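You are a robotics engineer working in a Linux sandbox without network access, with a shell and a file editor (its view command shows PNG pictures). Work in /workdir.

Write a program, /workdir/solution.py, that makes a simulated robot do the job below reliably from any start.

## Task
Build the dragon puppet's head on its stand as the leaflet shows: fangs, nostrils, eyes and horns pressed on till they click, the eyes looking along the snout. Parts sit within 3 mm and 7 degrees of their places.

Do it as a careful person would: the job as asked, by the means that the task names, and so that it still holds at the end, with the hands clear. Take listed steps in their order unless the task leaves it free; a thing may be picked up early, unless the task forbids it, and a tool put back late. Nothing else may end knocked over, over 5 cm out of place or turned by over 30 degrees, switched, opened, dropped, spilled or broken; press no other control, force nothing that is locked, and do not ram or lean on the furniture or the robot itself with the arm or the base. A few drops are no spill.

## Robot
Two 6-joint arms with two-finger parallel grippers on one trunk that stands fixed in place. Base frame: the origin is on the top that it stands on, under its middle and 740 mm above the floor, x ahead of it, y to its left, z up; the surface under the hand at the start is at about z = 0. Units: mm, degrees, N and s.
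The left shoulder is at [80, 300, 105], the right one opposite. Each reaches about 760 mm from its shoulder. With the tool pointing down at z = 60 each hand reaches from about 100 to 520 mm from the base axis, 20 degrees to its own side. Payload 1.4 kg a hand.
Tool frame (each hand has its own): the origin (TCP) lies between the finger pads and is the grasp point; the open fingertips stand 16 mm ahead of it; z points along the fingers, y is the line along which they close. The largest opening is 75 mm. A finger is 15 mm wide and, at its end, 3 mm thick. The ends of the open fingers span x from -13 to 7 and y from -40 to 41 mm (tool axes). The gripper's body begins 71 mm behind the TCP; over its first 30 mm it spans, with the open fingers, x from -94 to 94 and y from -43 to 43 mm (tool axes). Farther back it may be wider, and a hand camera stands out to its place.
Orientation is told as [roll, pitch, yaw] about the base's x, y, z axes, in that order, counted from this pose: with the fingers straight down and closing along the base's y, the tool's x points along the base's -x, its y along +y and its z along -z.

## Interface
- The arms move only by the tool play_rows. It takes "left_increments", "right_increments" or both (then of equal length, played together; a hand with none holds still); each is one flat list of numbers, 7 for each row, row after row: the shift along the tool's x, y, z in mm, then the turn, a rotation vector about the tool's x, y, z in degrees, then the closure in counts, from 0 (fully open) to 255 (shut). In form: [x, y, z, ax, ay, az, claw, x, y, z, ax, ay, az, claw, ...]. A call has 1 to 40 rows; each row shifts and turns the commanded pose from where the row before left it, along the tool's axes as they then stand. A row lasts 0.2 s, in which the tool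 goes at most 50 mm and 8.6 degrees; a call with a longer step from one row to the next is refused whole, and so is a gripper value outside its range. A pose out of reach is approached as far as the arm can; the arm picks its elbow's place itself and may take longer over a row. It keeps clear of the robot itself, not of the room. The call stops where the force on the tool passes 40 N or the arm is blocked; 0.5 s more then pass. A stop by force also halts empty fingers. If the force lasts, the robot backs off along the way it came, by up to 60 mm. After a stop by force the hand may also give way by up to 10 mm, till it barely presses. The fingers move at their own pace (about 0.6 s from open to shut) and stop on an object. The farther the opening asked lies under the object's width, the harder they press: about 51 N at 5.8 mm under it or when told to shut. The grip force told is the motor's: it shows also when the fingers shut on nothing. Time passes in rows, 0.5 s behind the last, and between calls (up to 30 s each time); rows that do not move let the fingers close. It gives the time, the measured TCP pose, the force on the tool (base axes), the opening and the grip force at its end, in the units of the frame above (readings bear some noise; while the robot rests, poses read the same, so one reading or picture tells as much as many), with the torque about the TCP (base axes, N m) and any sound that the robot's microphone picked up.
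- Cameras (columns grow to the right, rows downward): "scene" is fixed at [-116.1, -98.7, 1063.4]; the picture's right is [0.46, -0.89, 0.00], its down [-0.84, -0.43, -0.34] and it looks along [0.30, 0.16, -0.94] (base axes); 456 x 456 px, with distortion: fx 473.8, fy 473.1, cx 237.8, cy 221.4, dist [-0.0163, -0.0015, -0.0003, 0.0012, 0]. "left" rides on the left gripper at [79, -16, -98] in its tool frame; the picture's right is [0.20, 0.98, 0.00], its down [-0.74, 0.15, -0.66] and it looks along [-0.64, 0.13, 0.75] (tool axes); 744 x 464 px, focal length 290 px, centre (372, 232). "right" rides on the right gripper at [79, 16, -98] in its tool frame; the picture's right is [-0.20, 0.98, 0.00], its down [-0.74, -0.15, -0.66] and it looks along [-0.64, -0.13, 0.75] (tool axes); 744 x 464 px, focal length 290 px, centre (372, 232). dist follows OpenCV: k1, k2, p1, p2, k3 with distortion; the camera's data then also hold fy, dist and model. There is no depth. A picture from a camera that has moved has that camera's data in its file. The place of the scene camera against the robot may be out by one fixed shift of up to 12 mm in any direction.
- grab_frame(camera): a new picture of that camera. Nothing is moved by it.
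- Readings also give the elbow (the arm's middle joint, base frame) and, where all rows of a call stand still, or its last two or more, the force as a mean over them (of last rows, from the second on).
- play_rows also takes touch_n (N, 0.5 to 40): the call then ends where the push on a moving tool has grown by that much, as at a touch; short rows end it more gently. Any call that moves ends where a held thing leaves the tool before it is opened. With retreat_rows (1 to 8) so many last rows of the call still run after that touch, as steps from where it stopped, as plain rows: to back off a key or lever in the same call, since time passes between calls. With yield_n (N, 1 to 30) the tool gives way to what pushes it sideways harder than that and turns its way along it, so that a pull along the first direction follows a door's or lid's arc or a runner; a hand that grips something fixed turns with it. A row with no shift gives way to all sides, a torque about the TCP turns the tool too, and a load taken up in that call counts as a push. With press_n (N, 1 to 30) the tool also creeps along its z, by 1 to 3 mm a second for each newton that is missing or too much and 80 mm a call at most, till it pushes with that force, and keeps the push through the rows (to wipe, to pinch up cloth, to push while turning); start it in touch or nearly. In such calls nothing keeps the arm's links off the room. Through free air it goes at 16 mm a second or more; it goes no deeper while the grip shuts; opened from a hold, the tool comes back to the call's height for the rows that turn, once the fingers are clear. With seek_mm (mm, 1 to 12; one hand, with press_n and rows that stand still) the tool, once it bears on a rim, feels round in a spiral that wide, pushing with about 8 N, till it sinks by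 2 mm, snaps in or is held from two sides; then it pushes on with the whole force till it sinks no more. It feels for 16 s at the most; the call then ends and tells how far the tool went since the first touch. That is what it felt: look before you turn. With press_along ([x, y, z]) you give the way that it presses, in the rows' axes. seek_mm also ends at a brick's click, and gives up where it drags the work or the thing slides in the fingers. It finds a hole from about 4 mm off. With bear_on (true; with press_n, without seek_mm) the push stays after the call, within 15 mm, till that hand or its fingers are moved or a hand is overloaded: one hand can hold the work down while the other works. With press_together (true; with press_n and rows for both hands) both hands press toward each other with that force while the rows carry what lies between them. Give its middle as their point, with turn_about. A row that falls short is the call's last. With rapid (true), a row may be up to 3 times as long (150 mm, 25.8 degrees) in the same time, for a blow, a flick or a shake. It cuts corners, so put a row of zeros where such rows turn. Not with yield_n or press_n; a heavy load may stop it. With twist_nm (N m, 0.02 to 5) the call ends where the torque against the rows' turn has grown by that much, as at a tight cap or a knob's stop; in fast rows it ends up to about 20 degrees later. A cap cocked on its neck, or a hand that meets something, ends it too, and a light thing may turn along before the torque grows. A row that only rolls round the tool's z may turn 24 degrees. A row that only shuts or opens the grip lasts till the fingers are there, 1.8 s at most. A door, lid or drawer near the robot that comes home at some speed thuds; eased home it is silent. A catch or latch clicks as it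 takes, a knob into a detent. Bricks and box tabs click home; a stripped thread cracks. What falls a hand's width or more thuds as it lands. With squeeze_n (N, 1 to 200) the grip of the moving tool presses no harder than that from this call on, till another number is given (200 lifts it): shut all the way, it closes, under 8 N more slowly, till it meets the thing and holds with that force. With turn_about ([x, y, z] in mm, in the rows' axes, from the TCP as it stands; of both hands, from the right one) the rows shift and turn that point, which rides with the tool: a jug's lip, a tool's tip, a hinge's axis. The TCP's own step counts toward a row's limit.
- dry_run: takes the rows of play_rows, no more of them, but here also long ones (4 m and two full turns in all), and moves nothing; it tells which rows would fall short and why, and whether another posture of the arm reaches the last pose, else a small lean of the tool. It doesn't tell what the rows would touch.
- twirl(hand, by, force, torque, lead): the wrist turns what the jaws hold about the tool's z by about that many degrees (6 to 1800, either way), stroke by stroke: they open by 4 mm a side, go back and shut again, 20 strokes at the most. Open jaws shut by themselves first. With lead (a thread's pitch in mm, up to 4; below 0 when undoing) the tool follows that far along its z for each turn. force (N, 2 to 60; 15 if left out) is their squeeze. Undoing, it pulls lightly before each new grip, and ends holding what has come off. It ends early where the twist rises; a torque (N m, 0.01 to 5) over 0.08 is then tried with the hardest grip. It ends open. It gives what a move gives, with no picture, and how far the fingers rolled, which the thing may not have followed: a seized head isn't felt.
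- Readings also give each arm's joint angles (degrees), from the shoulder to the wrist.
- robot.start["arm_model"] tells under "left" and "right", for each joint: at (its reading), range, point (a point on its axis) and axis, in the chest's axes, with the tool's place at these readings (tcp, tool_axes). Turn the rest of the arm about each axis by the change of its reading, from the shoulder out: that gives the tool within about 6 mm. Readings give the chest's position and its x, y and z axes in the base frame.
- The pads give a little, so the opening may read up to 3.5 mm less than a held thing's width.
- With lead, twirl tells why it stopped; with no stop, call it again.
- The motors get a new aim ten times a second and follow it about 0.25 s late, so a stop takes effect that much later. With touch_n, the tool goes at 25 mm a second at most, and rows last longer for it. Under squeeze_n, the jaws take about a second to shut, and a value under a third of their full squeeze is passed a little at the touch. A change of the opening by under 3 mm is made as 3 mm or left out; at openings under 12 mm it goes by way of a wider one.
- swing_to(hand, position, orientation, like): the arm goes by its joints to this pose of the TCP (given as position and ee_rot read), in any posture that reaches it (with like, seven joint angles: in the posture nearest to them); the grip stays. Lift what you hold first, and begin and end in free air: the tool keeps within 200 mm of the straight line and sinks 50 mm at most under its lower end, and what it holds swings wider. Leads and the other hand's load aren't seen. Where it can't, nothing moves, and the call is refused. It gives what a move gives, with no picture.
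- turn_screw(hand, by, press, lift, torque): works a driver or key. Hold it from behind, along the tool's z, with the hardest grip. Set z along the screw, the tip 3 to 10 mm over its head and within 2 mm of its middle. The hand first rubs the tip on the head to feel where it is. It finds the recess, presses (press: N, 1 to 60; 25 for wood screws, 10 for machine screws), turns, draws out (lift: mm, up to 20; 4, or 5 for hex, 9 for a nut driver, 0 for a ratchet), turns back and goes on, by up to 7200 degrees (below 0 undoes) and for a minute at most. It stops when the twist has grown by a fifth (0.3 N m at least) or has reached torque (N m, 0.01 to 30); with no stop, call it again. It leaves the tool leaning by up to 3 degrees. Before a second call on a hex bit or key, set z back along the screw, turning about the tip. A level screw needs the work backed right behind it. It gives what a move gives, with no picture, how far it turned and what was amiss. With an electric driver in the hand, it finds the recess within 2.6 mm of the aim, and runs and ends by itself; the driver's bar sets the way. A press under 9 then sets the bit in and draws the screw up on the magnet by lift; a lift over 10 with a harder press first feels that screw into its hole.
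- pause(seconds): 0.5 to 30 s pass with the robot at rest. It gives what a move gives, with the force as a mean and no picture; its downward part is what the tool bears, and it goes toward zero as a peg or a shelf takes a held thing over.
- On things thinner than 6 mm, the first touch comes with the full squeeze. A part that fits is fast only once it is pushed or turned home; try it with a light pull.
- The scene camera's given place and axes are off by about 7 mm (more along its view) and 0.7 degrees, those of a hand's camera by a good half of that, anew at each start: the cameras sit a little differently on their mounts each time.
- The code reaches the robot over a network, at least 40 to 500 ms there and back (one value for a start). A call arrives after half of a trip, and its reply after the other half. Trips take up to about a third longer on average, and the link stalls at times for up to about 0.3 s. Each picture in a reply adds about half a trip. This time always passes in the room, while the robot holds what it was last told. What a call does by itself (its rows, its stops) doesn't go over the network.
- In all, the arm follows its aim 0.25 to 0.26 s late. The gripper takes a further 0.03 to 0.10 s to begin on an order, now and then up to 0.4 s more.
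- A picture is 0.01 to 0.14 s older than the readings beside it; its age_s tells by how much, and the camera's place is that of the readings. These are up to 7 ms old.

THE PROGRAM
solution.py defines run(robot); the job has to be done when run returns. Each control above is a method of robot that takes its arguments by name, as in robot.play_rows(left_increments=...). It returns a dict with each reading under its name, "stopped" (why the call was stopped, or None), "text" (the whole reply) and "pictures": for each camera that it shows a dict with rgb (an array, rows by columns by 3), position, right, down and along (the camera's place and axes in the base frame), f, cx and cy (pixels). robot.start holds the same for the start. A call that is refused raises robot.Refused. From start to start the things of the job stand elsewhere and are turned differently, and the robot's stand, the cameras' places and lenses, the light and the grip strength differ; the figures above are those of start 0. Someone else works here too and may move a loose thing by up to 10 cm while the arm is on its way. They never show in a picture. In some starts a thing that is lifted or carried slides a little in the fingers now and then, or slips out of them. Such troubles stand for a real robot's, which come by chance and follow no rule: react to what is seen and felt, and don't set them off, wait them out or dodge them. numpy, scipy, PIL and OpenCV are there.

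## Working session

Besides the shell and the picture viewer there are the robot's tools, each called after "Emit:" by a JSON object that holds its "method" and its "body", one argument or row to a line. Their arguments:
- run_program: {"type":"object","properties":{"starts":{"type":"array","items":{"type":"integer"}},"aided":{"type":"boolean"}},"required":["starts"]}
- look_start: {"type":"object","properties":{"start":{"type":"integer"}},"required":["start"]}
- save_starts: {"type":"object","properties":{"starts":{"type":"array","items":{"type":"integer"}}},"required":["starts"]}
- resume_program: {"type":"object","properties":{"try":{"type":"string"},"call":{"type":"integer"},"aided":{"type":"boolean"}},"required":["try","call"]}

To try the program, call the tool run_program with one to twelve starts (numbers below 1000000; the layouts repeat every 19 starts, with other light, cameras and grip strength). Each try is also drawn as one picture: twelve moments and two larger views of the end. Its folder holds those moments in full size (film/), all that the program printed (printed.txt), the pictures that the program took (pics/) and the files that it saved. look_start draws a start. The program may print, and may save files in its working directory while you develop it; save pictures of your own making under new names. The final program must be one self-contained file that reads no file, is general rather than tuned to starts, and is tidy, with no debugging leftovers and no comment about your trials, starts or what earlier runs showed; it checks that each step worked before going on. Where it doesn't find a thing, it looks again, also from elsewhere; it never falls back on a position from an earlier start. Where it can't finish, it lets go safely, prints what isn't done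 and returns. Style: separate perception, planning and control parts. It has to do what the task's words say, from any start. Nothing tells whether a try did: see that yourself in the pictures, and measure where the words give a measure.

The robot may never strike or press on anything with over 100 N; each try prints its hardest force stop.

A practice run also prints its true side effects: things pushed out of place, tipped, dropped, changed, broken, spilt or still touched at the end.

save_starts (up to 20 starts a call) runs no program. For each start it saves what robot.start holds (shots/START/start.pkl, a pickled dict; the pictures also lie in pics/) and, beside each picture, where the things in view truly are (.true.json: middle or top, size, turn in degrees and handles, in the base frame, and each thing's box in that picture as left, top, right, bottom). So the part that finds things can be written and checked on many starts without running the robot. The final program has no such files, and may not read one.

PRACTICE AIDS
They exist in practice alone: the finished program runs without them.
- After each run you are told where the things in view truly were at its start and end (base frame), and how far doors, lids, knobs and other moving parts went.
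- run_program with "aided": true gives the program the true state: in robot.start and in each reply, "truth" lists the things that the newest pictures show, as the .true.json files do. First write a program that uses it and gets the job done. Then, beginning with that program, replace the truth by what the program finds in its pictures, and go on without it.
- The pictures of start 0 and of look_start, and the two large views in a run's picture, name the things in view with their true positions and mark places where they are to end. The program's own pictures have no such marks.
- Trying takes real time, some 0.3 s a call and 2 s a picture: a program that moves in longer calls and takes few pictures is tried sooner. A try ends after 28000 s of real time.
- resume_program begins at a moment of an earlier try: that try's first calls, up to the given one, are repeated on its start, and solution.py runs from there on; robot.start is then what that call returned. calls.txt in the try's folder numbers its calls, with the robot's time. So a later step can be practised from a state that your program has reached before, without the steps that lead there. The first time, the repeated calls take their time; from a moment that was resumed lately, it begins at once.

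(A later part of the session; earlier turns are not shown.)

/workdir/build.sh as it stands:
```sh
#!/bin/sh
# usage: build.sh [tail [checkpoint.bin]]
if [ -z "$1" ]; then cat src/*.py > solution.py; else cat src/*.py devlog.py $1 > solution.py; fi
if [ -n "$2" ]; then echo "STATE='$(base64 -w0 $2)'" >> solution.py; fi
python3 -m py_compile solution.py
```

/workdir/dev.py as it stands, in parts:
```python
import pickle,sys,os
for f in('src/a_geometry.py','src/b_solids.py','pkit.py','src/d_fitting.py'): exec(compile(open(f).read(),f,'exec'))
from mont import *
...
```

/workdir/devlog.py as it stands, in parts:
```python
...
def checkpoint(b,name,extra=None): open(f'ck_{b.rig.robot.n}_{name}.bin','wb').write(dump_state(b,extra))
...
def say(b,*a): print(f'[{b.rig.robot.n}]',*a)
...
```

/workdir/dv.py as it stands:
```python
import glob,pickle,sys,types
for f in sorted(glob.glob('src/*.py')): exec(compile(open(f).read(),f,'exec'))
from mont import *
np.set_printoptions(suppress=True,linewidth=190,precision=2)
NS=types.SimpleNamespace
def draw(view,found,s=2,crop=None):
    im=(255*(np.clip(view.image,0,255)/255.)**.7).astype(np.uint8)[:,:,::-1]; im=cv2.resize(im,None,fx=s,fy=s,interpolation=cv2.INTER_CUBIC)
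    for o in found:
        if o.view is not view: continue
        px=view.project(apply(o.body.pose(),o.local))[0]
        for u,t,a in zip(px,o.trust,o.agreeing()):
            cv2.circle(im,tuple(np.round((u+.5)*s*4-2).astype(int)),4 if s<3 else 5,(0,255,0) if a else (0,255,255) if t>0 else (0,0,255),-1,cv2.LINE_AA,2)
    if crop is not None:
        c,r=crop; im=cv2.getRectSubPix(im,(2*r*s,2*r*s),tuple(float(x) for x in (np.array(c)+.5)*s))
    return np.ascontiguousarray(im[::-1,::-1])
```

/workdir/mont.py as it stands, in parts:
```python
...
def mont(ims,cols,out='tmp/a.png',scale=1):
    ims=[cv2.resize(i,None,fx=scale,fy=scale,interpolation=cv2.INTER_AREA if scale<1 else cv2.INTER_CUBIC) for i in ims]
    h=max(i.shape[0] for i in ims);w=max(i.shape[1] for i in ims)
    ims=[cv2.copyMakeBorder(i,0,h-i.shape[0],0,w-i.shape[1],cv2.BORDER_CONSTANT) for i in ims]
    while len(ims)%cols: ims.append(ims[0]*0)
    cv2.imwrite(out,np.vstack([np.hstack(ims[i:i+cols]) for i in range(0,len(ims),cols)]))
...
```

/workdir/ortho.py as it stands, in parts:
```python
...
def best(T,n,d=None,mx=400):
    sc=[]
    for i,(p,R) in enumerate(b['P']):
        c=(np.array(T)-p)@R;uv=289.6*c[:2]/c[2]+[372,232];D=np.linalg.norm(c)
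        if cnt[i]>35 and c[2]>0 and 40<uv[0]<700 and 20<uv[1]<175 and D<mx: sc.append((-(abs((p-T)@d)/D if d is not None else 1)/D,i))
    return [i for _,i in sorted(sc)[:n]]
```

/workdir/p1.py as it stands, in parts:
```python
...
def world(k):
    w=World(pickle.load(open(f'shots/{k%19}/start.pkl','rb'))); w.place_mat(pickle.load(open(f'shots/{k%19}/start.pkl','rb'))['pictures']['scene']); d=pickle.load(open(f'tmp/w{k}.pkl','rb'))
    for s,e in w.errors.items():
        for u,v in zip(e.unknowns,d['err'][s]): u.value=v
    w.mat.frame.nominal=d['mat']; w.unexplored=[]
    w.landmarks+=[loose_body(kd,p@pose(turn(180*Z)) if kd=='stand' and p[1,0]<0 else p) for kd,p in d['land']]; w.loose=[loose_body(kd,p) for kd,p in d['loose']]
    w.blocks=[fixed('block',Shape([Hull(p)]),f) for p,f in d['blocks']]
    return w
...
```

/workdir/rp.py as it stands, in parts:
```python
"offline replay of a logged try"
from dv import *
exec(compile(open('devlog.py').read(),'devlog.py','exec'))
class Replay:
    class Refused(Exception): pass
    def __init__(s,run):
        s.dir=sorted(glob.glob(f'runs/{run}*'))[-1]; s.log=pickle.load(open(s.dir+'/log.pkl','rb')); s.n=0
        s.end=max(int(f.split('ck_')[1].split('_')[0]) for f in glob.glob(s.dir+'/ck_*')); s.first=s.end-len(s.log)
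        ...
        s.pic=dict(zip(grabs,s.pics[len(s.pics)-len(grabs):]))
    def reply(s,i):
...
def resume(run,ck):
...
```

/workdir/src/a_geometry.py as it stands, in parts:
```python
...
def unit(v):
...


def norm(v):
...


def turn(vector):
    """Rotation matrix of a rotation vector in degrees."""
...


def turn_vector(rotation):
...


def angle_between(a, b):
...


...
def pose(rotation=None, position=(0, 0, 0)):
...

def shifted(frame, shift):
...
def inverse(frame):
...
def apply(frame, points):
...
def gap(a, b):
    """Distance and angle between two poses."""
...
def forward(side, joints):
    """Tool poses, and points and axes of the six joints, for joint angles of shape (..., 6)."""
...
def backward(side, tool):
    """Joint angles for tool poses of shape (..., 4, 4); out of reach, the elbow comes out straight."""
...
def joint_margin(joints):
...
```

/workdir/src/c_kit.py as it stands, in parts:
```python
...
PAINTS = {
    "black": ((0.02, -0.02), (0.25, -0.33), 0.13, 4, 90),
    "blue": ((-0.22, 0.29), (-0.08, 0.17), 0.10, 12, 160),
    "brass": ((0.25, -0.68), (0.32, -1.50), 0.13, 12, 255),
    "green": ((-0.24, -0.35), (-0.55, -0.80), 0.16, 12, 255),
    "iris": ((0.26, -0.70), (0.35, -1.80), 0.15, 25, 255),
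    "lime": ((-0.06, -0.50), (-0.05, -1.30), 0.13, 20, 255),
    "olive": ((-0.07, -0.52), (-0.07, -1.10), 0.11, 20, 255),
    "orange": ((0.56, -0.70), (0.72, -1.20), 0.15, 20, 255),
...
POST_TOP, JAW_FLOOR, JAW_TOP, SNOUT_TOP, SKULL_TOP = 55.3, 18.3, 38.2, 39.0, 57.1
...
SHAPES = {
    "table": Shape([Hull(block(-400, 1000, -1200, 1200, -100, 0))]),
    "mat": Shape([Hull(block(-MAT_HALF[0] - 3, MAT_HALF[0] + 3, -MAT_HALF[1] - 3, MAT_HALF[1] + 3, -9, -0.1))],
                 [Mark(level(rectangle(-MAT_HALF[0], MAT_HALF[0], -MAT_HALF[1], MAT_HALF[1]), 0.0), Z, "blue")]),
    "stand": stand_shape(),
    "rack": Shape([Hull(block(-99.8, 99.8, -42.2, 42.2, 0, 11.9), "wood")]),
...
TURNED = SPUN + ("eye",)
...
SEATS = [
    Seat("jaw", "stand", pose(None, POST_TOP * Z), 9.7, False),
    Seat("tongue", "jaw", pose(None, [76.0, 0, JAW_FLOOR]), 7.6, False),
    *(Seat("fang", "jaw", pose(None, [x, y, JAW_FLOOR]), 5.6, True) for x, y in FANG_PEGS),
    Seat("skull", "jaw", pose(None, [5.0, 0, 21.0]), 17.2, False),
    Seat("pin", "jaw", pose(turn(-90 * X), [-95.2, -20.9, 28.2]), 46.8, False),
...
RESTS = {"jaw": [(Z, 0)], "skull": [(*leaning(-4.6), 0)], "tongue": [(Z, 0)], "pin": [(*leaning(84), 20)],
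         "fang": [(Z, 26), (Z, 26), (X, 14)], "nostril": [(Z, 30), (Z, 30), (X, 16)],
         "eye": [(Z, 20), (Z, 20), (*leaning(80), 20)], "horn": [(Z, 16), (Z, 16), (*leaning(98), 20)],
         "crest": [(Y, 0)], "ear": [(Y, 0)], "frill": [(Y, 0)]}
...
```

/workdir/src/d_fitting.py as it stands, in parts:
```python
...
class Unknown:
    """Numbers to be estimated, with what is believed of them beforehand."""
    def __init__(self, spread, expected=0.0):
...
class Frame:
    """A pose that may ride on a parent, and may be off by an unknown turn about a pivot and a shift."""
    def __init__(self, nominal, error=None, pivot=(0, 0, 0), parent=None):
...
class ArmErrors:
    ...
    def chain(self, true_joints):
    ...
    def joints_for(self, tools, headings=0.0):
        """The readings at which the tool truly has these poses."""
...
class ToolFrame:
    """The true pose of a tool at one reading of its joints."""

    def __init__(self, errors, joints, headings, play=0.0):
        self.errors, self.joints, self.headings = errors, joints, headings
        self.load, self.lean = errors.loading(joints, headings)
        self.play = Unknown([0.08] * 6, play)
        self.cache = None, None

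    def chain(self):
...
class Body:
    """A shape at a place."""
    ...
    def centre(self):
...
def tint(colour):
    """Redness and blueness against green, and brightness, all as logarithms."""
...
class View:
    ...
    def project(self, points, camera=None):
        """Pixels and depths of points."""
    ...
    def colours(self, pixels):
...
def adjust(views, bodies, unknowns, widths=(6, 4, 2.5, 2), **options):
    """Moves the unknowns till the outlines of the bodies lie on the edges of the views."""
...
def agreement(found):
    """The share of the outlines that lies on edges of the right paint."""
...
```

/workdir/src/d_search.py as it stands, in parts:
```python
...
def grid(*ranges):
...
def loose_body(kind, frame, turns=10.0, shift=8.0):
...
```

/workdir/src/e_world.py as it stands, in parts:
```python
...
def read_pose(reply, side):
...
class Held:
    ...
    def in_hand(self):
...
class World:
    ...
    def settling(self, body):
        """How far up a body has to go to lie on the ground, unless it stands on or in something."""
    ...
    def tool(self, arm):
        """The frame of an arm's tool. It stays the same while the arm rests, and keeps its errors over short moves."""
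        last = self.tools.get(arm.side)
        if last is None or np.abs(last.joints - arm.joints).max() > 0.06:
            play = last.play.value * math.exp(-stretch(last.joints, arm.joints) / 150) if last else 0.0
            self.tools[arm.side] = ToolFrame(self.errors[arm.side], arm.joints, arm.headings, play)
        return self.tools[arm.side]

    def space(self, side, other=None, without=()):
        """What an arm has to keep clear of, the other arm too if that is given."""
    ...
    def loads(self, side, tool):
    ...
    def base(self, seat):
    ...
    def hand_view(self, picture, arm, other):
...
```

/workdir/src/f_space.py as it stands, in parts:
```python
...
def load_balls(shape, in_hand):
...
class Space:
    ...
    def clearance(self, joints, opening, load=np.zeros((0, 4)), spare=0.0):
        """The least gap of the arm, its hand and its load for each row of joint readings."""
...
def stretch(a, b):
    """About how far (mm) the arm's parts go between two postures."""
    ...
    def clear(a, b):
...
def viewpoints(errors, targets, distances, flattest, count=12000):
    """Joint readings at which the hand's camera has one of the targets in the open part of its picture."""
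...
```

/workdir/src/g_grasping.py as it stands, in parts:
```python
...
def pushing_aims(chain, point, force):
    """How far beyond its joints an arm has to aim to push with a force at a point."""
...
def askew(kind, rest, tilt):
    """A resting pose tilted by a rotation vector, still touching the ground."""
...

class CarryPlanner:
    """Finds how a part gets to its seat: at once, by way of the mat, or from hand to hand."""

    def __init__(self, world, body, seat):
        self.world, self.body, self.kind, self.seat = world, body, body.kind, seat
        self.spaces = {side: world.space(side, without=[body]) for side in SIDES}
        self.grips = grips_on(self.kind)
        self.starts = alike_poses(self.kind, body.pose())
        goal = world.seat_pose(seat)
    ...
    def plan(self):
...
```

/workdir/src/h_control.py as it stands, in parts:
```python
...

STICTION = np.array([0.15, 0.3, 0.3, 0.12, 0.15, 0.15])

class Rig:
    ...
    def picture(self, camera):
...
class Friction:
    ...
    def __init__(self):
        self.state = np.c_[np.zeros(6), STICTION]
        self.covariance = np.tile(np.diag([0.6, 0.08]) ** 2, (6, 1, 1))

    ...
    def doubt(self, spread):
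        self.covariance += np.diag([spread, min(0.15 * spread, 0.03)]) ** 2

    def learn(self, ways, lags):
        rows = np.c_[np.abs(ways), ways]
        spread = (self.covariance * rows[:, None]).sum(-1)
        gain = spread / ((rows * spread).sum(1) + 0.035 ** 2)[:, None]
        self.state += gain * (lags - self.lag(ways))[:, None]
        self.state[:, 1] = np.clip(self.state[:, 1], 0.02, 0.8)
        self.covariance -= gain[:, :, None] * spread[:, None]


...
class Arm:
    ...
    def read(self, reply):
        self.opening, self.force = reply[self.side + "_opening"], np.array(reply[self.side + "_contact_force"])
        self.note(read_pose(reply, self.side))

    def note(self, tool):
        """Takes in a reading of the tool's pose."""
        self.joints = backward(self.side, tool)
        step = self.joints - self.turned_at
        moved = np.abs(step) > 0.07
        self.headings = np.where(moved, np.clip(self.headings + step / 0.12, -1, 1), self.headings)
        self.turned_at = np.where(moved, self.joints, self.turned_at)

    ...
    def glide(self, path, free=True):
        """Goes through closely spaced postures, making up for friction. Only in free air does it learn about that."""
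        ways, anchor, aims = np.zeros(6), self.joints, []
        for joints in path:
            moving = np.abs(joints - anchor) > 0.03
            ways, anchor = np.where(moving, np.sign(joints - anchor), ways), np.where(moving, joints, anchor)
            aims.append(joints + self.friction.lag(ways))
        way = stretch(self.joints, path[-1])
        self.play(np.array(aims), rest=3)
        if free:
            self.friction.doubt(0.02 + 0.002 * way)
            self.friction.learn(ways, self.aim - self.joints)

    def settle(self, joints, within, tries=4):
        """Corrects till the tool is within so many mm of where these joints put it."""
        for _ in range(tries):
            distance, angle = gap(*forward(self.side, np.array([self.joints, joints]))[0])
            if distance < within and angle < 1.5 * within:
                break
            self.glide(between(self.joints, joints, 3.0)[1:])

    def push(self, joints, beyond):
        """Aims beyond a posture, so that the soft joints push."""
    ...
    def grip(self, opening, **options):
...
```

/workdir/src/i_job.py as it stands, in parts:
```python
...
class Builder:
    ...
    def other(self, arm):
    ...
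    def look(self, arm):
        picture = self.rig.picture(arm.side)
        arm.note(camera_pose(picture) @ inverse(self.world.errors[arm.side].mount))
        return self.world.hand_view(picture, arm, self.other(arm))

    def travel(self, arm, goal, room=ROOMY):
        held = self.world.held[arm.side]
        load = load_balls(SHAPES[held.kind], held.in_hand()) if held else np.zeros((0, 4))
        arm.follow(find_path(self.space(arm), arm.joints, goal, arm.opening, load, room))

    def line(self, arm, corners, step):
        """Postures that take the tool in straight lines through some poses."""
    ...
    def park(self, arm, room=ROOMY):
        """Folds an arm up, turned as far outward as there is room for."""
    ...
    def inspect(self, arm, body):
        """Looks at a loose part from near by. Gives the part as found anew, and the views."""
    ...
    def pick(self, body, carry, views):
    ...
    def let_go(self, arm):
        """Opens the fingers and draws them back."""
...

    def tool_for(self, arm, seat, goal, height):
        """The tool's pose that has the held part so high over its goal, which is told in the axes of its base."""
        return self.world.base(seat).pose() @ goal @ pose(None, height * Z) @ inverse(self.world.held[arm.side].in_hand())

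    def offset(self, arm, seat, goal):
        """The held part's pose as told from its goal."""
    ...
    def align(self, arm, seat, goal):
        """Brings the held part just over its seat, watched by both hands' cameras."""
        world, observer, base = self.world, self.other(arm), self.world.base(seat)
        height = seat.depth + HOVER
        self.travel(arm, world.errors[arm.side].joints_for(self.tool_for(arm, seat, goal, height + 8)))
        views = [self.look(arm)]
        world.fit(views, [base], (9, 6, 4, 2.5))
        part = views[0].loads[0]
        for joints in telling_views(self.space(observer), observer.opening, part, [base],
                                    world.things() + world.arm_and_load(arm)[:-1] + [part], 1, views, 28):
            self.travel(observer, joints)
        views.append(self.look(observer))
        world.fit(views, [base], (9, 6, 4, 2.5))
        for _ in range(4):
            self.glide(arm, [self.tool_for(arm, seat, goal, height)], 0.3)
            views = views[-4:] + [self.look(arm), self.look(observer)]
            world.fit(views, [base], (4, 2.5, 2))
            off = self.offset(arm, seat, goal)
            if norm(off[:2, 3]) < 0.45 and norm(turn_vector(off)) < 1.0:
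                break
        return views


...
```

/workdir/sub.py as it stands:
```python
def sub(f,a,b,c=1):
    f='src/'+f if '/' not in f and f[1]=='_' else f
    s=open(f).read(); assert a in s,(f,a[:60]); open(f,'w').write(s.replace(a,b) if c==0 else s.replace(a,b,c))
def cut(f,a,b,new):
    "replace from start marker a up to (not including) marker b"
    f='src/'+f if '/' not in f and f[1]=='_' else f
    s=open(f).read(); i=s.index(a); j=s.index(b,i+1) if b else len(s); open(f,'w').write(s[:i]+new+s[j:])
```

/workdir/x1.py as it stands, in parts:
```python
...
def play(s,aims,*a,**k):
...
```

```bash
cd /workdir
python3 - <<'E'
from sub import *
cut('i_job.py','        picture = self.rig.picture(arm.side)','    def travel','''        return self.world.hand_view(self.rig.picture(arm.side), arm, self.other(arm))

''')
cut('h_control.py','        self.note(read_pose','        step = self.joints','''        self.joints = backward(self.side, read_pose(reply, self.side))
''')
sub('h_control.py','[0.15, 0.3, 0.3, 0.12, 0.15, 0.15]','[0.07, 0.13, 0.13, 0.1, 0.1, 0.1]')
sub('h_control.py','np.diag([0.6, 0.08])','np.diag([0.6, 0.04])')
sub('h_control.py','min(0.15 * spread, 0.03)','0.01')
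sub('h_control.py','+ 0.035 ** 2)','+ (STICTION * 0.8) ** 2)')
sub('h_control.py','self.friction.doubt(0.02 + 0.002 * way)','self.friction.doubt(0.04 + 0.002 * way)')
cut('h_control.py','            distance, angle = gap(*forward','                break','''            now, goal = forward(self.side, np.array([self.joints, joints]))[0]
            if norm((goal - now)[:3, 3] * [1, 1, 0.5]) < within and gap(now, goal)[1] < 0.3 + within:
''')
sub('i_job.py','height)], 0.3)','height)], 0.45)')
sub('i_job.py','norm(off[:2, 3]) < 0.45','norm(off[:2, 3]) < 0.7')
E
cat > tail_a.py <<'E'
def fetch(b,seat,body=None):
    w=b.world; body=body or next(x for x in w.loose if x.kind==seat.kind)
    c=CarryPlanner(w,body,seat).plan(); arm=b.arms[c.side]
    body,views=b.inspect(arm,body); say(b,seat.kind,'at',body.centre(),'settle',round(w.settling(body),1))
    c=CarryPlanner(w,body,seat).plan(); arm=b.arms[c.side]; say(b,c.side,c.kind,round(c.cost,1),'lean',round(angle_between((c.start@c.grip.tools)[:3,2],-Z)),round(angle_between((c.goal@c.grip.tools)[:3,2],-Z)))
    goal=inverse(w.base(seat).pose())@c.goal
    b.pick(body,c,views); say(b,'picked',arm.opening)
    return arm,c,goal
def show(b,arm,seat,goal,tag):
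    o=b.offset(arm,seat,goal); say(b,tag,o[:3,3].round(1),turn_vector(o).round(1),'F',arm.force,b.rig.sounds or ''); b.rig.sounds.clear()
def watch(b,arm,seat,goal):
    ft=b.world.fit
    def fit(*a,**k):
        o=b.offset(arm,seat,goal); r=ft(*a,**k); p=b.offset(arm,seat,goal); say(b,'  fit',o[:3,3].round(1),'->',p[:3,3].round(1),turn_vector(p).round(1)); return r
    b.world.fit=fit
def unwatch(b): del b.world.fit
def place(b,arm,seat,goal):
    w=b.world; watch(b,arm,seat,goal); views=b.align(arm,seat,goal); unwatch(b); print('inhand',w.held[arm.side].error.value); checkpoint(b,'aligned',(arm.side,goal))
    for h in (seat.depth-3,-1,-3):
        b.glide(arm,[b.tool_for(arm,seat,goal,h)],step=2); show(b,arm,seat,goal,round(h,1))
    w.fit([b.look(arm),b.look(b.other(arm))],[w.base(seat)]); show(b,arm,seat,goal,'seen'); checkpoint(b,'down',(arm.side,goal))
def done(b,arm,seat,goal):
    w=b.world; b.let_go(arm); w.built.append(Body(seat.kind,SHAPES[seat.kind],Frame(goal,Unknown([1]*3+[1]*3),SHAPES[seat.kind].centre,w.base(seat).frame)))
    w.fit([b.look(arm),b.look(b.other(arm))],[w.built[-1],w.base(seat)]); say(b,'built',w.built[-1].frame.error.value); checkpoint(b,'built')
E
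cat tail_a.py > tail_b.py; cat >> tail_b.py <<'E'
@guarded
def run(b,extra):
    w=b.world; side,goal=extra; arm=b.arms[side]; seat=SEATS[0]
    for a in b.arms.values(): a.read(b.rig.robot.start); a.friction.state[:,1]=STICTION
    w.tools={}
    place(b,arm,seat,goal)
    if b.offset(arm,seat,goal)[2,3]>3: return
    done(b,arm,seat,goal)
    seat=SEATS[1]; arm,c,goal=fetch(b,seat); checkpoint(b,'picked',(arm.side,goal)); place(b,arm,seat,goal)
E
./build.sh tail_b.py runs/012_start0/ck_70_picked.bin
```

```text
(no output)
```

Emit:
{"method": "resume_program", "body": {
  "try": "012_start0",
  "call": 70
}}

```text
start 0: the program ran to its end; ended at 252 s after 28 calls; force stops 0; side effects: drg jaw is still touched; picture: runs/015_start0/film.png
truly, at the start (base frame, mm): lower jaw middle [345.0, 372.0, 28.0], turned -90.0 degrees; red tongue middle [198.0, 429.0, 14.0], turned -120.0 degrees; dragon skull middle [440.0, 379.0, 44.0], turned -90.0 degrees; yellow locking pin middle [328.0, -61.0, 15.0], turned -108.0 degrees; orange snout crest middle [410.0, -145.0, 31.0], turned -90.0 degrees; red neck frill middle [465.0, -195.0, 48.0], turned -90.0 degrees; purple ear middle [410.0, -220.0, 36.0], turned -90.0 degrees; purple ear middle [410.0, -270.0, 36.0], turned -90.0 degrees; white fang middle [298.0, 338.0, 15.0], turned -34.0 degrees; white fang middle [217.0, 43.0, 15.0], turned 46.0 degrees; white fang middle [208.0, 295.0, 15.0], turned -4.0 degrees; lime nostril middle [151.0, -183.0, 6.0], turned 71.0 degrees; round eye middle [358.0, -363.0, 13.0], turned 84.0 degrees; yellow horn middle [295.0, -100.0, 15.0], turned 65.0 degrees; lime nostril middle [328.0, -162.0, 15.0], turned 37.0 degrees; round eye middle [338.0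, -268.0, 22.0], turned -21.0 degrees
truly, at the end (base frame, mm): lower jaw middle [369.0, 95.0, 93.0], turned -90.0 degrees; red tongue middle [198.0, 429.0, 14.0], turned -120.0 degrees; dragon skull middle [440.0, 379.0, 44.0], turned -90.0 degrees; yellow locking pin middle [328.0, -61.0, 15.0], turned -108.0 degrees; orange snout crest middle [410.0, -145.0, 31.0], turned -90.0 degrees; red neck frill middle [465.0, -195.0, 48.0], turned -90.0 degrees; purple ear middle [410.0, -220.0, 36.0], turned -90.0 degrees; purple ear middle [410.0, -270.0, 36.0], turned -90.0 degrees; white fang middle [515.0, 383.0, 6.0], turned -98.0 degrees; white fang middle [217.0, 43.0, 15.0], turned 46.0 degrees; white fang middle [208.0, 295.0, 15.0], turned -4.0 degrees; lime nostril middle [151.0, -183.0, 6.0], turned 71.0 degrees; round eye middle [358.0, -363.0, 13.0], turned 84.0 degrees; yellow horn middle [295.0, -100.0, 15.0], turned 65.0 degrees; lime nostril middle [328.0, -162.0, 15.0], turned 37.0 degrees; round eye middle [338.0, -268.0, 22.0], turned -21.0 degrees
[72]   fit [ 1.3  0.7 17.3] -> [ 3.5  3.8 17.3] [ 0.9 -0.2  0.4]
[74]   fit [ 3.3  3.8 17.4] -> [ 1.9  3.7 17.6] [ 1.8 -0.6 -0.1]
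[79]   fit [ 0.  -0.6 12.4] -> [-1.  -0.3 12.1] [-0.3  0.1  0.4]
[86]   fit [ 0.8  0.3 12.4] -> [ 0.6  0.4 12.6] [ 0. -0.  0.]
[93]   fit [-0.6 -0.4 13.7] -> [-0.3 -0.4 13.8] [-0.1  0.2  0.1]
inhand [ 0.5   0.25 -0.15  0.44 -0.02  0.23]
[94] 6.7 [0.4 0.1 9.9] [-0.2  0.2 -0. ] F [-0.7  0.6  0.3] 
[95] -1 [ 0.7 -0.3  9.3] [-0.8  0.4  0.1] F [ 1.4 -0.6  5.3] 
[96] -3 [ 0.7 -0.1  9.2] [-0.9  0.5 -0. ] F [-1.2  1.8  3.6] 
[98] seen [0.2 0.2 9.8] [-1.4 -0.1 -0.2] F [-1.2  1.8  3.6] 
cpu 2 calls 98
```

```bash
cd /workdir; cat tail_a.py > tail_b.py; cat >> tail_b.py <<'E'
@guarded
def run(b,extra):
    w=b.world; side,goal=extra; arm=b.arms[side]; seat=SEATS[0]; ob=b.other(arm); b.park(ob)
    held=w.held[side]; e=w.errors[side]; best=None
    for a in (60,70,80):
      for z in (150,200,250):
        for x in (330,380):
          P=pose(turn(a*Y)@w.base(seat).pose()[:3,:3],[x,60,z]); q=e.joints_for(P@inverse(held.in_hand()))
          r=min(joint_margin(q),b.space(arm).clearance(q,52,load_balls(SHAPES['jaw'],held.in_hand()))[0]/3)
          if best is None or r>best[0]: best=(r,q,P)
    if best[0]<3:
      for a in (-60,-70,-45,45):
        for z in (150,200,250,300):
          P=pose(turn(a*Y)@w.base(seat).pose()[:3,:3],[340,60,z]); q=e.joints_for(P@inverse(held.in_hand()))
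          r=min(joint_margin(q),b.space(arm).clearance(q,52,load_balls(SHAPES['jaw'],held.in_hand()))[0]/3)
          if r>best[0]: best=(r,q,P)
    print(best[0],best[2]); b.travel(arm,best[1]); P=w.tool(arm).pose()@held.in_hand(); vs=[]
    for x in (-60,60):
        t=apply(P,[x,0,0]); js,cs=viewpoints(w.errors[ob.side],t[None],(100,170),-60,60000)
        face=unit(cs[:,:3,3]-t)@-P[:3,2]; o=np.argsort(-face)[:300]; ok=o[b.space(ob).clearance(js[o],75)>15]
        print(face[ok[0]]); b.travel(ob,js[ok[0]]); vs.append(b.look(ob))
    w.fit(vs,[],(9,6,4,2.5,2))
    for i,v in enumerate(vs):
        g=apply(v.loads[0].pose(),grid(np.arange(-125,125,.2),np.arange(-30,30,.2),[0.])[:,:,0].transpose(1,0,2))
        cv2.imwrite(f'under{i}.png',(255*(v.colours(v.project(g)[0])/255)**.6)[:,:,::-1])
E
./build.sh tail_b.py runs/015_start0/ck_93_aligned.bin
```

```text
(no output)
```

Emit:
{"method": "resume_program", "body": {
  "try": "015_start0",
  "call": 93
}}

```text
start 0: the program ran to its end; ended at 270 s after 6 calls; force stops 0; side effects: drg jaw is still touched; picture: runs/016_start0/film.png
truly, at the start (base frame, mm): lower jaw middle [345.0, 372.0, 28.0], turned -90.0 degrees; red tongue middle [198.0, 429.0, 14.0], turned -120.0 degrees; dragon skull middle [440.0, 379.0, 44.0], turned -90.0 degrees; yellow locking pin middle [328.0, -61.0, 15.0], turned -108.0 degrees; orange snout crest middle [410.0, -145.0, 31.0], turned -90.0 degrees; red neck frill middle [465.0, -195.0, 48.0], turned -90.0 degrees; purple ear middle [410.0, -220.0, 36.0], turned -90.0 degrees; purple ear middle [410.0, -270.0, 36.0], turned -90.0 degrees; white fang middle [298.0, 338.0, 15.0], turned -34.0 degrees; white fang middle [217.0, 43.0, 15.0],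 turned 46.0 degrees; white fang middle [208.0, 295.0, 15.0], turned -4.0 degrees; lime nostril middle [151.0, -183.0, 6.0], turned 71.0 degrees; round eye middle [358.0, -363.0, 13.0], turned 84.0 degrees; yellow horn middle [295.0, -100.0, 15.0], turned 65.0 degrees; lime nostril middle [328.0, -162.0, 15.0], turned 37.0 degrees; round eye middle [338.0, -268.0, 22.0], turned -21.0 degrees
truly, at the end (base frame, mm): lower jaw middle [328.0, 53.0, 152.0], turned -89.0 degrees; dragon skull middle [440.0, 379.0, 44.0], turned -90.0 degrees; yellow locking pin middle [328.0, -61.0, 15.0], turned -108.0 degrees; orange snout crest middle [410.0, -145.0, 31.0], turned -90.0 degrees; white fang middle [298.0, 338.0, 15.0], turned -34.0 degrees; white fang middle [515.0, 383.0, 6.0], turned -98.0 degrees; white fang middle [208.0, 295.0, 15.0], turned -4.0 degrees; lime nostril middle [151.0, -183.0, 6.0], turned 71.0 degrees; round eye middle [358.0, -363.0, 13.0], turned 84.0 degrees; yellow horn middle [295.0, -100.0, 15.0], turned 65.0 degrees; lime nostril middle [328.0, -162.0, 15.0], turned 37.0 degrees; yellow horn middle [247.0, -207.0, 15.0], turned -47.0 degrees; head stand middle [370.0, 95.0, 42.0], turned -90.0 degrees; blue felt board middle [350.0, 95.0, 15.0], turned -90.0 degrees; dragon leaflet middle [630.0, 95.0, 133.0], turned -90.0 degrees
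10.0 [[ -0.    -0.5   -0.87 340.  ]
 [  1.    -0.     0.    60.  ]
 [ -0.    -0.87   0.5  150.  ]
 [  0.     0.     0.     1.  ]]
0.5224105223311544
0.5705860080989578
[ WARN:0@122.995] global loadsave.cpp:1063 imwrite_ Unsupported depth image for selected encoder is fallbacked to CV_8U.
cpu 2 calls 99
```

```bash
cd /workdir; python3 -c "
import cv2,numpy as np
ims=[cv2.imread(f'runs/016_start0/under{i}.png') for i in (0,1)]
for im in ims:
    for x in range(-120,121,20): cv2.putText(im,str(x),(int((x+125)*5)-10,295),0,.4,(255,255,255)); cv2.line(im,(int((x+125)*5),275),(int((x+125)*5),283),(255,255,255))
cv2.imwrite('tmp/a.png',np.vstack(ims))"
```

```text
(no output)
```

View /workdir/tmp/a.png

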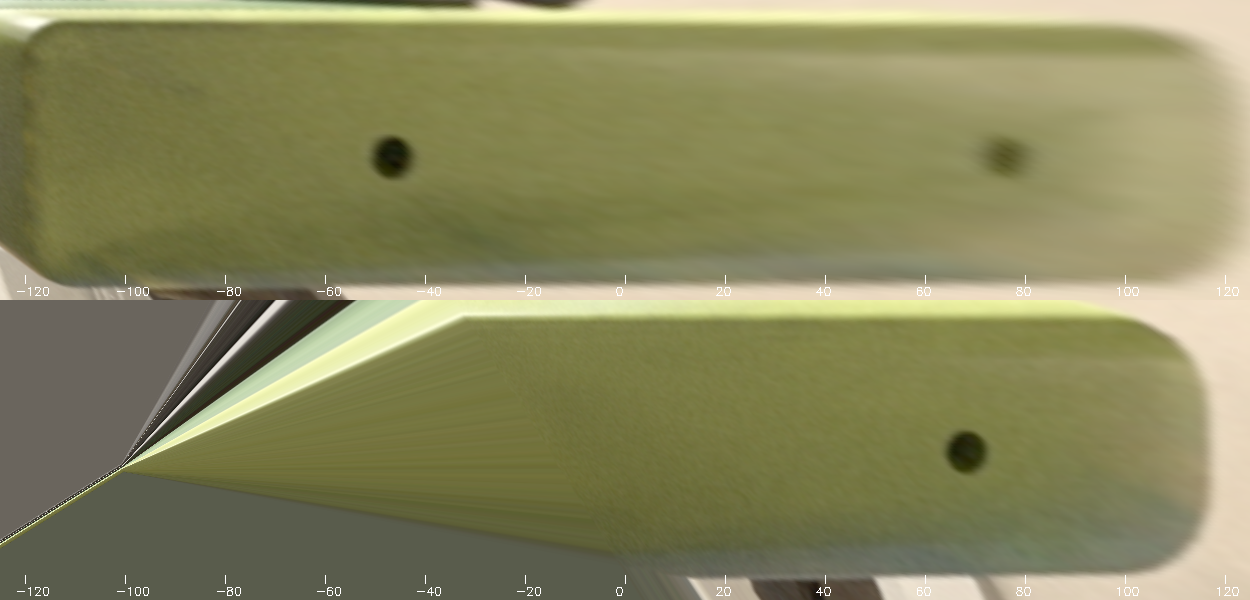

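```bash
cd /workdir; cat > x2.py <<'E'
from rp import *
b,_=resume('016',99); w=b.world; r=b.rig.robot; arm,ob=b.arms['left'],b.arms['right']; ims=[]
for i in (3,5):
    for a in b.arms.values(): a.read(r.reply(i-1))
    v=w.hand_view(r.reply(i)['pictures']['right'],ob,arm); old=v.loads[0]; print(v.tool.joints)
    J=loose_body('jaw',old.pose(),3,8); v.bodies[v.bodies.index(old)]=J
    f=adjust([v],[J],[J.frame.error],(20,12,8,5,3,2,2)); print(J.frame.error.value,agreement(f))
    g=apply(J.pose(),grid(np.arange(-125,125,.2),np.arange(-30,30,.2),[0.])[:,:,0].transpose(1,0,2))
    im=v.colours(v.project(g)[0]); gr=im.mean(-1); dark=(gr<0.62*cv2.medianBlur(gr.astype(np.uint8),151)).astype(np.uint8); dark[:90]=0;dark[-90:]=0
    n,l,st,c=cv2.connectedComponentsWithStats(dark)
    for k in range(1,n):
        if st[k,4]>300: print('hole',c[k]*.2-[125,30],np.sqrt(st[k,4]/np.pi)*.2)
    ims.append(draw(v,f,1))
mont(ims,2)
E
python3 x2.py
```

```text
[ 20.37  14.23  95.51  32.69  23.53 -56.12]
[ 1.15 -0.51  3.21 -4.37 -0.62  1.58] 0.2421504287784299
hole [-45.64   1.57] 4.482378834494121
hole [107.38   4.23] 4.1841419359420025
[ 34.11  22.69  84.25  14.56  19.4  -49.39]
[ 0.16  1.12  1.98 -5.57 11.36 -0.43] 0.31058407432801893
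hole [-104.04   -5.69] 5.157322375954169
hole [66.55  3.01] 4.683793052194647
```

View /workdir/tmp/a.png

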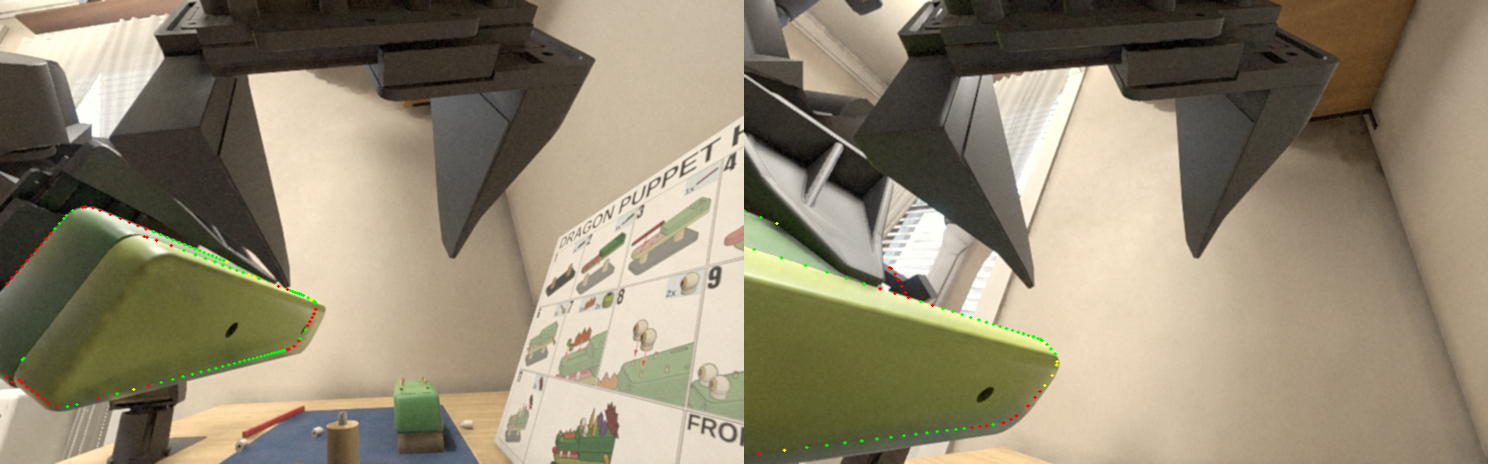

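```bash
cd /workdir; cat > x2.py <<'E'
from rp import *
b,_=resume('016',99); w=b.world; r=b.rig.robot; arm,ob=b.arms['left'],b.arms['right']; ims=[]
PAINTS['olive']=((0.05,-0.35),(-0.07,-1.2),0.16,20,255)
w.held['left'].error=Unknown([.8,2,.8,1,.3,1]); w.tools={}
vs=[]
for i in (3,5):
    for a in b.arms.values(): a.read(r.reply(i-1))
    vs.append(w.hand_view(r.reply(i)['pictures']['right'],ob,arm)); vs[-1].tool.play=Unknown([.3]*6); vs[-1].plays[0]=vs[-1].tool.play
    print(tint(vs[-1].colours(vs[-1].project(apply(vs[-1].loads[0].pose(),[[[0,0,0],[-90,0,0],[90,0,0],[110,0,0]]]))[0])))
f=w.fit(vs,[w.stand],(16,12,8,5,3,2,2))
for v in vs:
    J=v.loads[0]; print(v.tool.play.value)
    g=apply(J.pose(),grid(np.arange(-125,125,.2),np.arange(-30,30,.2),[0.])[:,:,0].transpose(1,0,2))
    im=v.colours(v.project(g)[0]); gr=im.mean(-1); dark=(gr<0.7*cv2.medianBlur(gr.astype(np.uint8),151)).astype(np.uint8); dark[:90]=0;dark[-90:]=0
    n,l,st,c=cv2.connectedComponentsWithStats(dark)
    for k in range(1,n):
        if st[k,4]>300: print('hole',c[k]*.2-[125,30],np.sqrt(st[k,4]/np.pi)*.2)
    ims.append(draw(v,f,1)[150:,:450])
mont(ims,2,scale=1.4)
E
python3 x2.py
```

```text
[[[-0.01 -0.78  4.31]
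  [ 0.02 -0.84  4.08]
  [ 0.07 -0.48  4.81]
  [ 0.12 -0.2   5.29]]]
[[[-0.   -0.94  4.  ]
  [ 0.03 -0.05  5.18]
  [ 0.03 -0.76  4.26]
  [ 0.11 -0.39  4.68]]]
[ 0.02 -0.25 -0.15  0.08 -0.12  0.1 ]
hole [-53.53  -0.33] 4.156664603026825
hole [67.25 -0.12] 4.041740139958548
[ 0.3  -0.32 -0.24 -0.05 -0.06  0.08]
hole [-88.82  -5.51] 4.691941147166166
hole [67.99 -0.43] 4.2475645196862235
```

View /workdir/tmp/a.png

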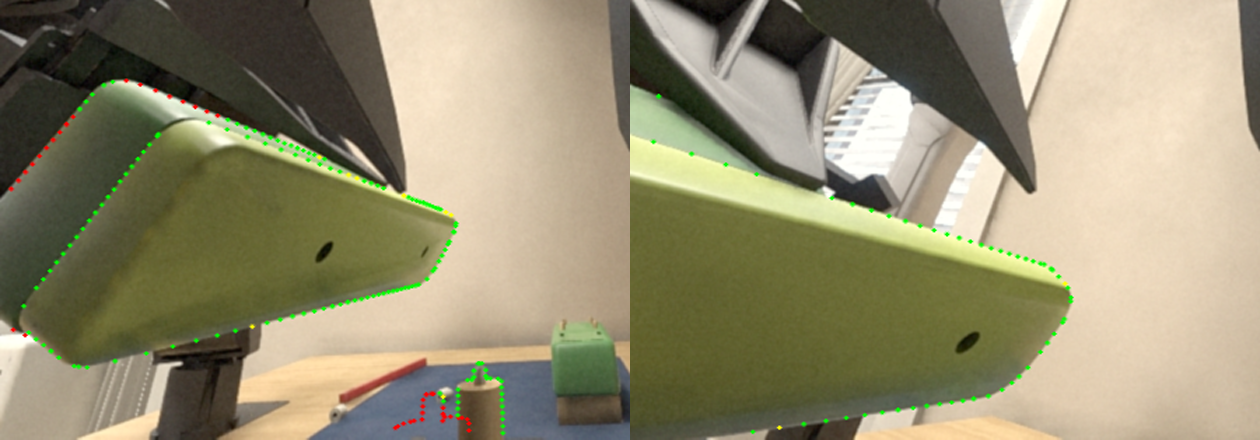

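```bash
cd /workdir; python3 - <<'E'
from sub import *
sub('c_kit.py','pose(None, POST_TOP * Z), 9.7','pose(None, [-7.6, 0, POST_TOP]), 9.7')
sub('c_kit.py','"olive": ((-0.07, -0.52), (-0.07, -1.10), 0.11','"olive": ((-0.03, -0.48), (-0.05, -1.10), 0.12')
sub('d_fitting.py','def __init__(self, errors, joints, headings, play=0.0):','def __init__(self, errors, joints, headings, play=0.0, spread=0.08):')
sub('d_fitting.py','Unknown([0.08] * 6, play)','Unknown([spread] * 6, play)')
cut('e_world.py','            play = last.play.value *','        return self.tools','''            kept = math.exp(-stretch(last.joints, arm.joints) / 150) if last else 0.0
            self.tools[arm.side] = ToolFrame(self.errors[arm.side], arm.joints, arm.headings,
                                             kept and kept * last.play.value, 0.13 - 0.07 * kept)
''')
sub('tail_b.py','x','x')
E
cat tail_a.py > tail_b.py; cat >> tail_b.py <<'E'
@guarded
def run(b,extra):
    w=b.world; side,goal=extra; arm=b.arms[side]; seat=SEATS[0]; goal=seat.pose
    for a in b.arms.values(): a.read(b.rig.robot.start); a.friction.state[:,1]=STICTION
    w.tools={}
    place(b,arm,seat,goal)
    if b.offset(arm,seat,goal)[2,3]>3: return
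    done(b,arm,seat,goal)
    seat=SEATS[1]; arm,c,goal=fetch(b,seat); checkpoint(b,'picked',(arm.side,goal)); place(b,arm,seat,goal)
E
./build.sh tail_b.py runs/012_start0/ck_70_picked.bin
```

```text
(no output)
```

Emit:
{"method": "resume_program", "body": {
  "try": "012_start0",
  "call": 70
}}

```text
start 0: the program ran to its end; ended at 331 s after 62 calls; force stops 0; side effects: drg tongue is still touched; picture: runs/017_start0/film.png
truly, at the start (base frame, mm): lower jaw middle [345.0, 372.0, 28.0], turned -90.0 degrees; red tongue middle [198.0, 429.0, 14.0], turned -120.0 degrees; dragon skull middle [440.0, 379.0, 44.0], turned -90.0 degrees; yellow locking pin middle [328.0, -61.0, 15.0], turned -108.0 degrees; orange snout crest middle [410.0, -145.0, 31.0], turned -90.0 degrees; red neck frill middle [465.0, -195.0, 48.0], turned -90.0 degrees; purple ear middle [410.0, -220.0, 36.0], turned -90.0 degrees; purple ear middle [410.0, -270.0, 36.0], turned -90.0 degrees; white fang middle [298.0, 338.0, 15.0], turned -34.0 degrees; white fang middle [217.0, 43.0, 15.0], turned 46.0 degrees; white fang middle [208.0, 295.0, 15.0], turned -4.0 degrees; lime nostril middle [151.0, -183.0, 6.0], turned 71.0 degrees; round eye middle [358.0, -363.0, 13.0], turned 84.0 degrees; yellow horn middle [295.0, -100.0, 15.0], turned 65.0 degrees; lime nostril middle [328.0, -162.0, 15.0], turned 37.0 degrees; round eye middle [338.0, -268.0, 22.0], turned -21.0 degrees
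truly, at the end (base frame, mm): lower jaw middle [370.0, 87.0, 83.0], turned -90.0 degrees; red tongue middle [370.0, 163.0, 87.0], turned -90.0 degrees; dragon skull middle [440.0, 379.0, 44.0], turned -90.0 degrees; yellow locking pin middle [328.0, -61.0, 15.0], turned -108.0 degrees; orange snout crest middle [410.0, -145.0, 31.0], turned -90.0 degrees; red neck frill middle [465.0, -195.0, 48.0], turned -90.0 degrees; purple ear middle [410.0, -220.0, 36.0], turned -90.0 degrees; purple ear middle [410.0, -270.0, 36.0], turned -90.0 degrees; white fang middle [515.0, 383.0, 6.0], turned -98.0 degrees; white fang middle [217.0, 43.0, 15.0], turned 46.0 degrees; white fang middle [208.0, 295.0, 15.0], turned -4.0 degrees; round eye middle [358.0, -363.0, 13.0], turned 84.0 degrees; yellow horn middle [295.0, -100.0, 15.0], turned 65.0 degrees; lime nostril middle [328.0, -162.0, 15.0], turned 37.0 degrees; round eye middle [338.0, -268.0, 22.0], turned -21.0 degrees; yellow horn middle [247.0, -207.0, 15.0], turned -47.0 degrees
[72]   fit [ 0.6 -0.3 17. ] -> [ 2.8  2.8 17. ] [ 1.  -0.3  0.4]
[74]   fit [ 2.8  3.  16.9] -> [ 1.4  2.8 16.7] [ 1.7 -0.7  0.1]
[78]   fit [-0.1 -0.4 11.8] -> [-1.  -0.1 11.9] [-0.4  0.1  0. ]
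[84]   fit [ 0.   0.1 12.2] -> [-0.3  0.3 12.3] [ 0.  -0.  -0.1]
inhand [ 0.49  0.28 -0.16  0.41 -0.02  0.21]
[85] 6.7 [-0.1  0.   8.5] [ 0. -0. -0.] F [ 0.3 -0.4 -1.2] 
[86] -1 [-0.1  0.1 -0.1] [ 0. -0.  0.] F [ 0.4 -1.  -1.1] 
[87] -3 [ 0.3 -0.1 -0.1] [-0.1 -0.   0. ] F [ 0.9 -1.7  2.1] 
[89] seen [ 0.2 -0.1 -0.2] [-0.2  0.1 -0.6] F [ 0.9 -1.7  2.1] 
[93] built [ 0.25 -0.12 -0.04  0.05  0.24 -0.35]
[101] tongue at [189.17 435.26  14.26] settle 0.0
[101] left seat 3.4 lean 32 37
[116] picked 14.9
[118]   fit [ 1.9 -2.2 18.7] -> [ 2.6 -4.  18.5] [-0.7 -0.7  0.1]
[120]   fit [ 2.6 -4.  18.5] -> [ 2.6 -4.1 17.9] [-1.2 -0.3  0.2]
[127]   fit [-0.1  0.3 11.6] -> [-0.4  0.1 11.5] [-0.1  0.1 -0.4]
inhand [ 0.57 -0.05  0.53  0.29  0.15  0.22]
[128] 4.6 [ 0.1 -0.1  3.5] [ 0.2  0.2 -0. ] F [-3.1 -2.7  0.7] 
[129] -1 [-0.6  0.3  0.5] [-0.   0.2 -0.1] F [ 0.9 -0.4  2.5] 
[130] -3 [-0.5 -0.   0.4] [-0.1  0.3 -0. ] F [-0.7  1.7  1.9] 
[132] seen [-0.9  0.1  0.8] [ 0.6  0.3 -0.2] F [-0.7  1.7  1.9] 
cpu 6 calls 132
```

```bash
cd /workdir; python3 - <<'E'
from sub import *
sub('g_grasping.py','class CarryPlanner:','''def fallen(kind, frame):
    """The pose that a part comes to rest in when it is let go askew."""
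    tilt = angle_between(frame[:3, 2], Z)
    change = min((tilt - angle_between(up, Z) for up, _ in RESTS[kind]), key=abs)
    return askew(kind, frame, change * unit(np.cross(frame[:3, 2], Z))) if kind in TURNED else frame


class CarryPlanner:''')
sub('i_job.py','    def tool_for(self','''    def set_down(self, arm, goal):
        """Puts the held part on the mat."""
        world, held = self.world, self.world.held[arm.side]

        def tool_at(height):
            return shifted(goal, height * Z) @ inverse(held.in_hand())

        self.travel(arm, world.errors[arm.side].joints_for(tool_at(20)))
        world.fit([self.look(arm)], [])
        self.glide(arm, [tool_at(5)], 1.0)
        self.glide(arm, [tool_at(-2.5)], step=1.5)
        body = loose_body(held.kind, fallen(held.kind, world.tool(arm).pose() @ held.in_hand()))
        self.let_go(arm)
        world.loose.append(body)
        return body

    def tool_for(self''')
s=open('tail_a.py').read()
s=s.replace("""    b.pick(body,c,views); say(b,'picked',arm.opening)
""","""    b.pick(body,c,views); say(b,'picked',arm.opening)
    if c.kind=='mat': return fetch(b,seat,b.set_down(arm,c.goal))
""")
s+='''
def press(b,arm,seat,goal,forces=(4,8,12,16,20,25,30)):
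    w=b.world; tool=w.tool(arm); P=tool.pose()@w.held[arm.side].in_hand(); way=-(w.base(seat).pose()@goal)[:3,2]
    q=arm.joints.copy(); unitaim=pushing_aims(tool.chain(),P[:3,3],way); print('per N',unitaim,'q',q)
    for f in forces:
        arm.push(q,unitaim*f); heard=bool(b.rig.sounds); show(b,arm,seat,goal,f'push {f}')
        if heard: break
    arm.push(arm.joints.copy(),unitaim*0); show(b,arm,seat,goal,'relaxed')
    w.fit([b.look(arm),b.look(b.other(arm))],[w.base(seat)]); show(b,arm,seat,goal,'seen'); print('inhand',w.held[arm.side].error.value)
'''
open('tail_a.py','w').write(s)
E
cat tail_a.py > tail_b.py; cat >> tail_b.py <<'E'
@guarded
def run(b,extra):
    w=b.world; side,goal=extra; arm=b.arms[side]; seat=SEATS[1]
    done(b,arm,seat,goal)
    for seat in SEATS[2:3]:
        arm,c,goal=fetch(b,seat); checkpoint(b,'picked',(arm.side,goal)); place(b,arm,seat,goal); press(b,arm,seat,goal); done(b,arm,seat,goal)
E
./build.sh tail_b.py runs/017_start0/ck_132_down.bin
```

```text
(no output)
```

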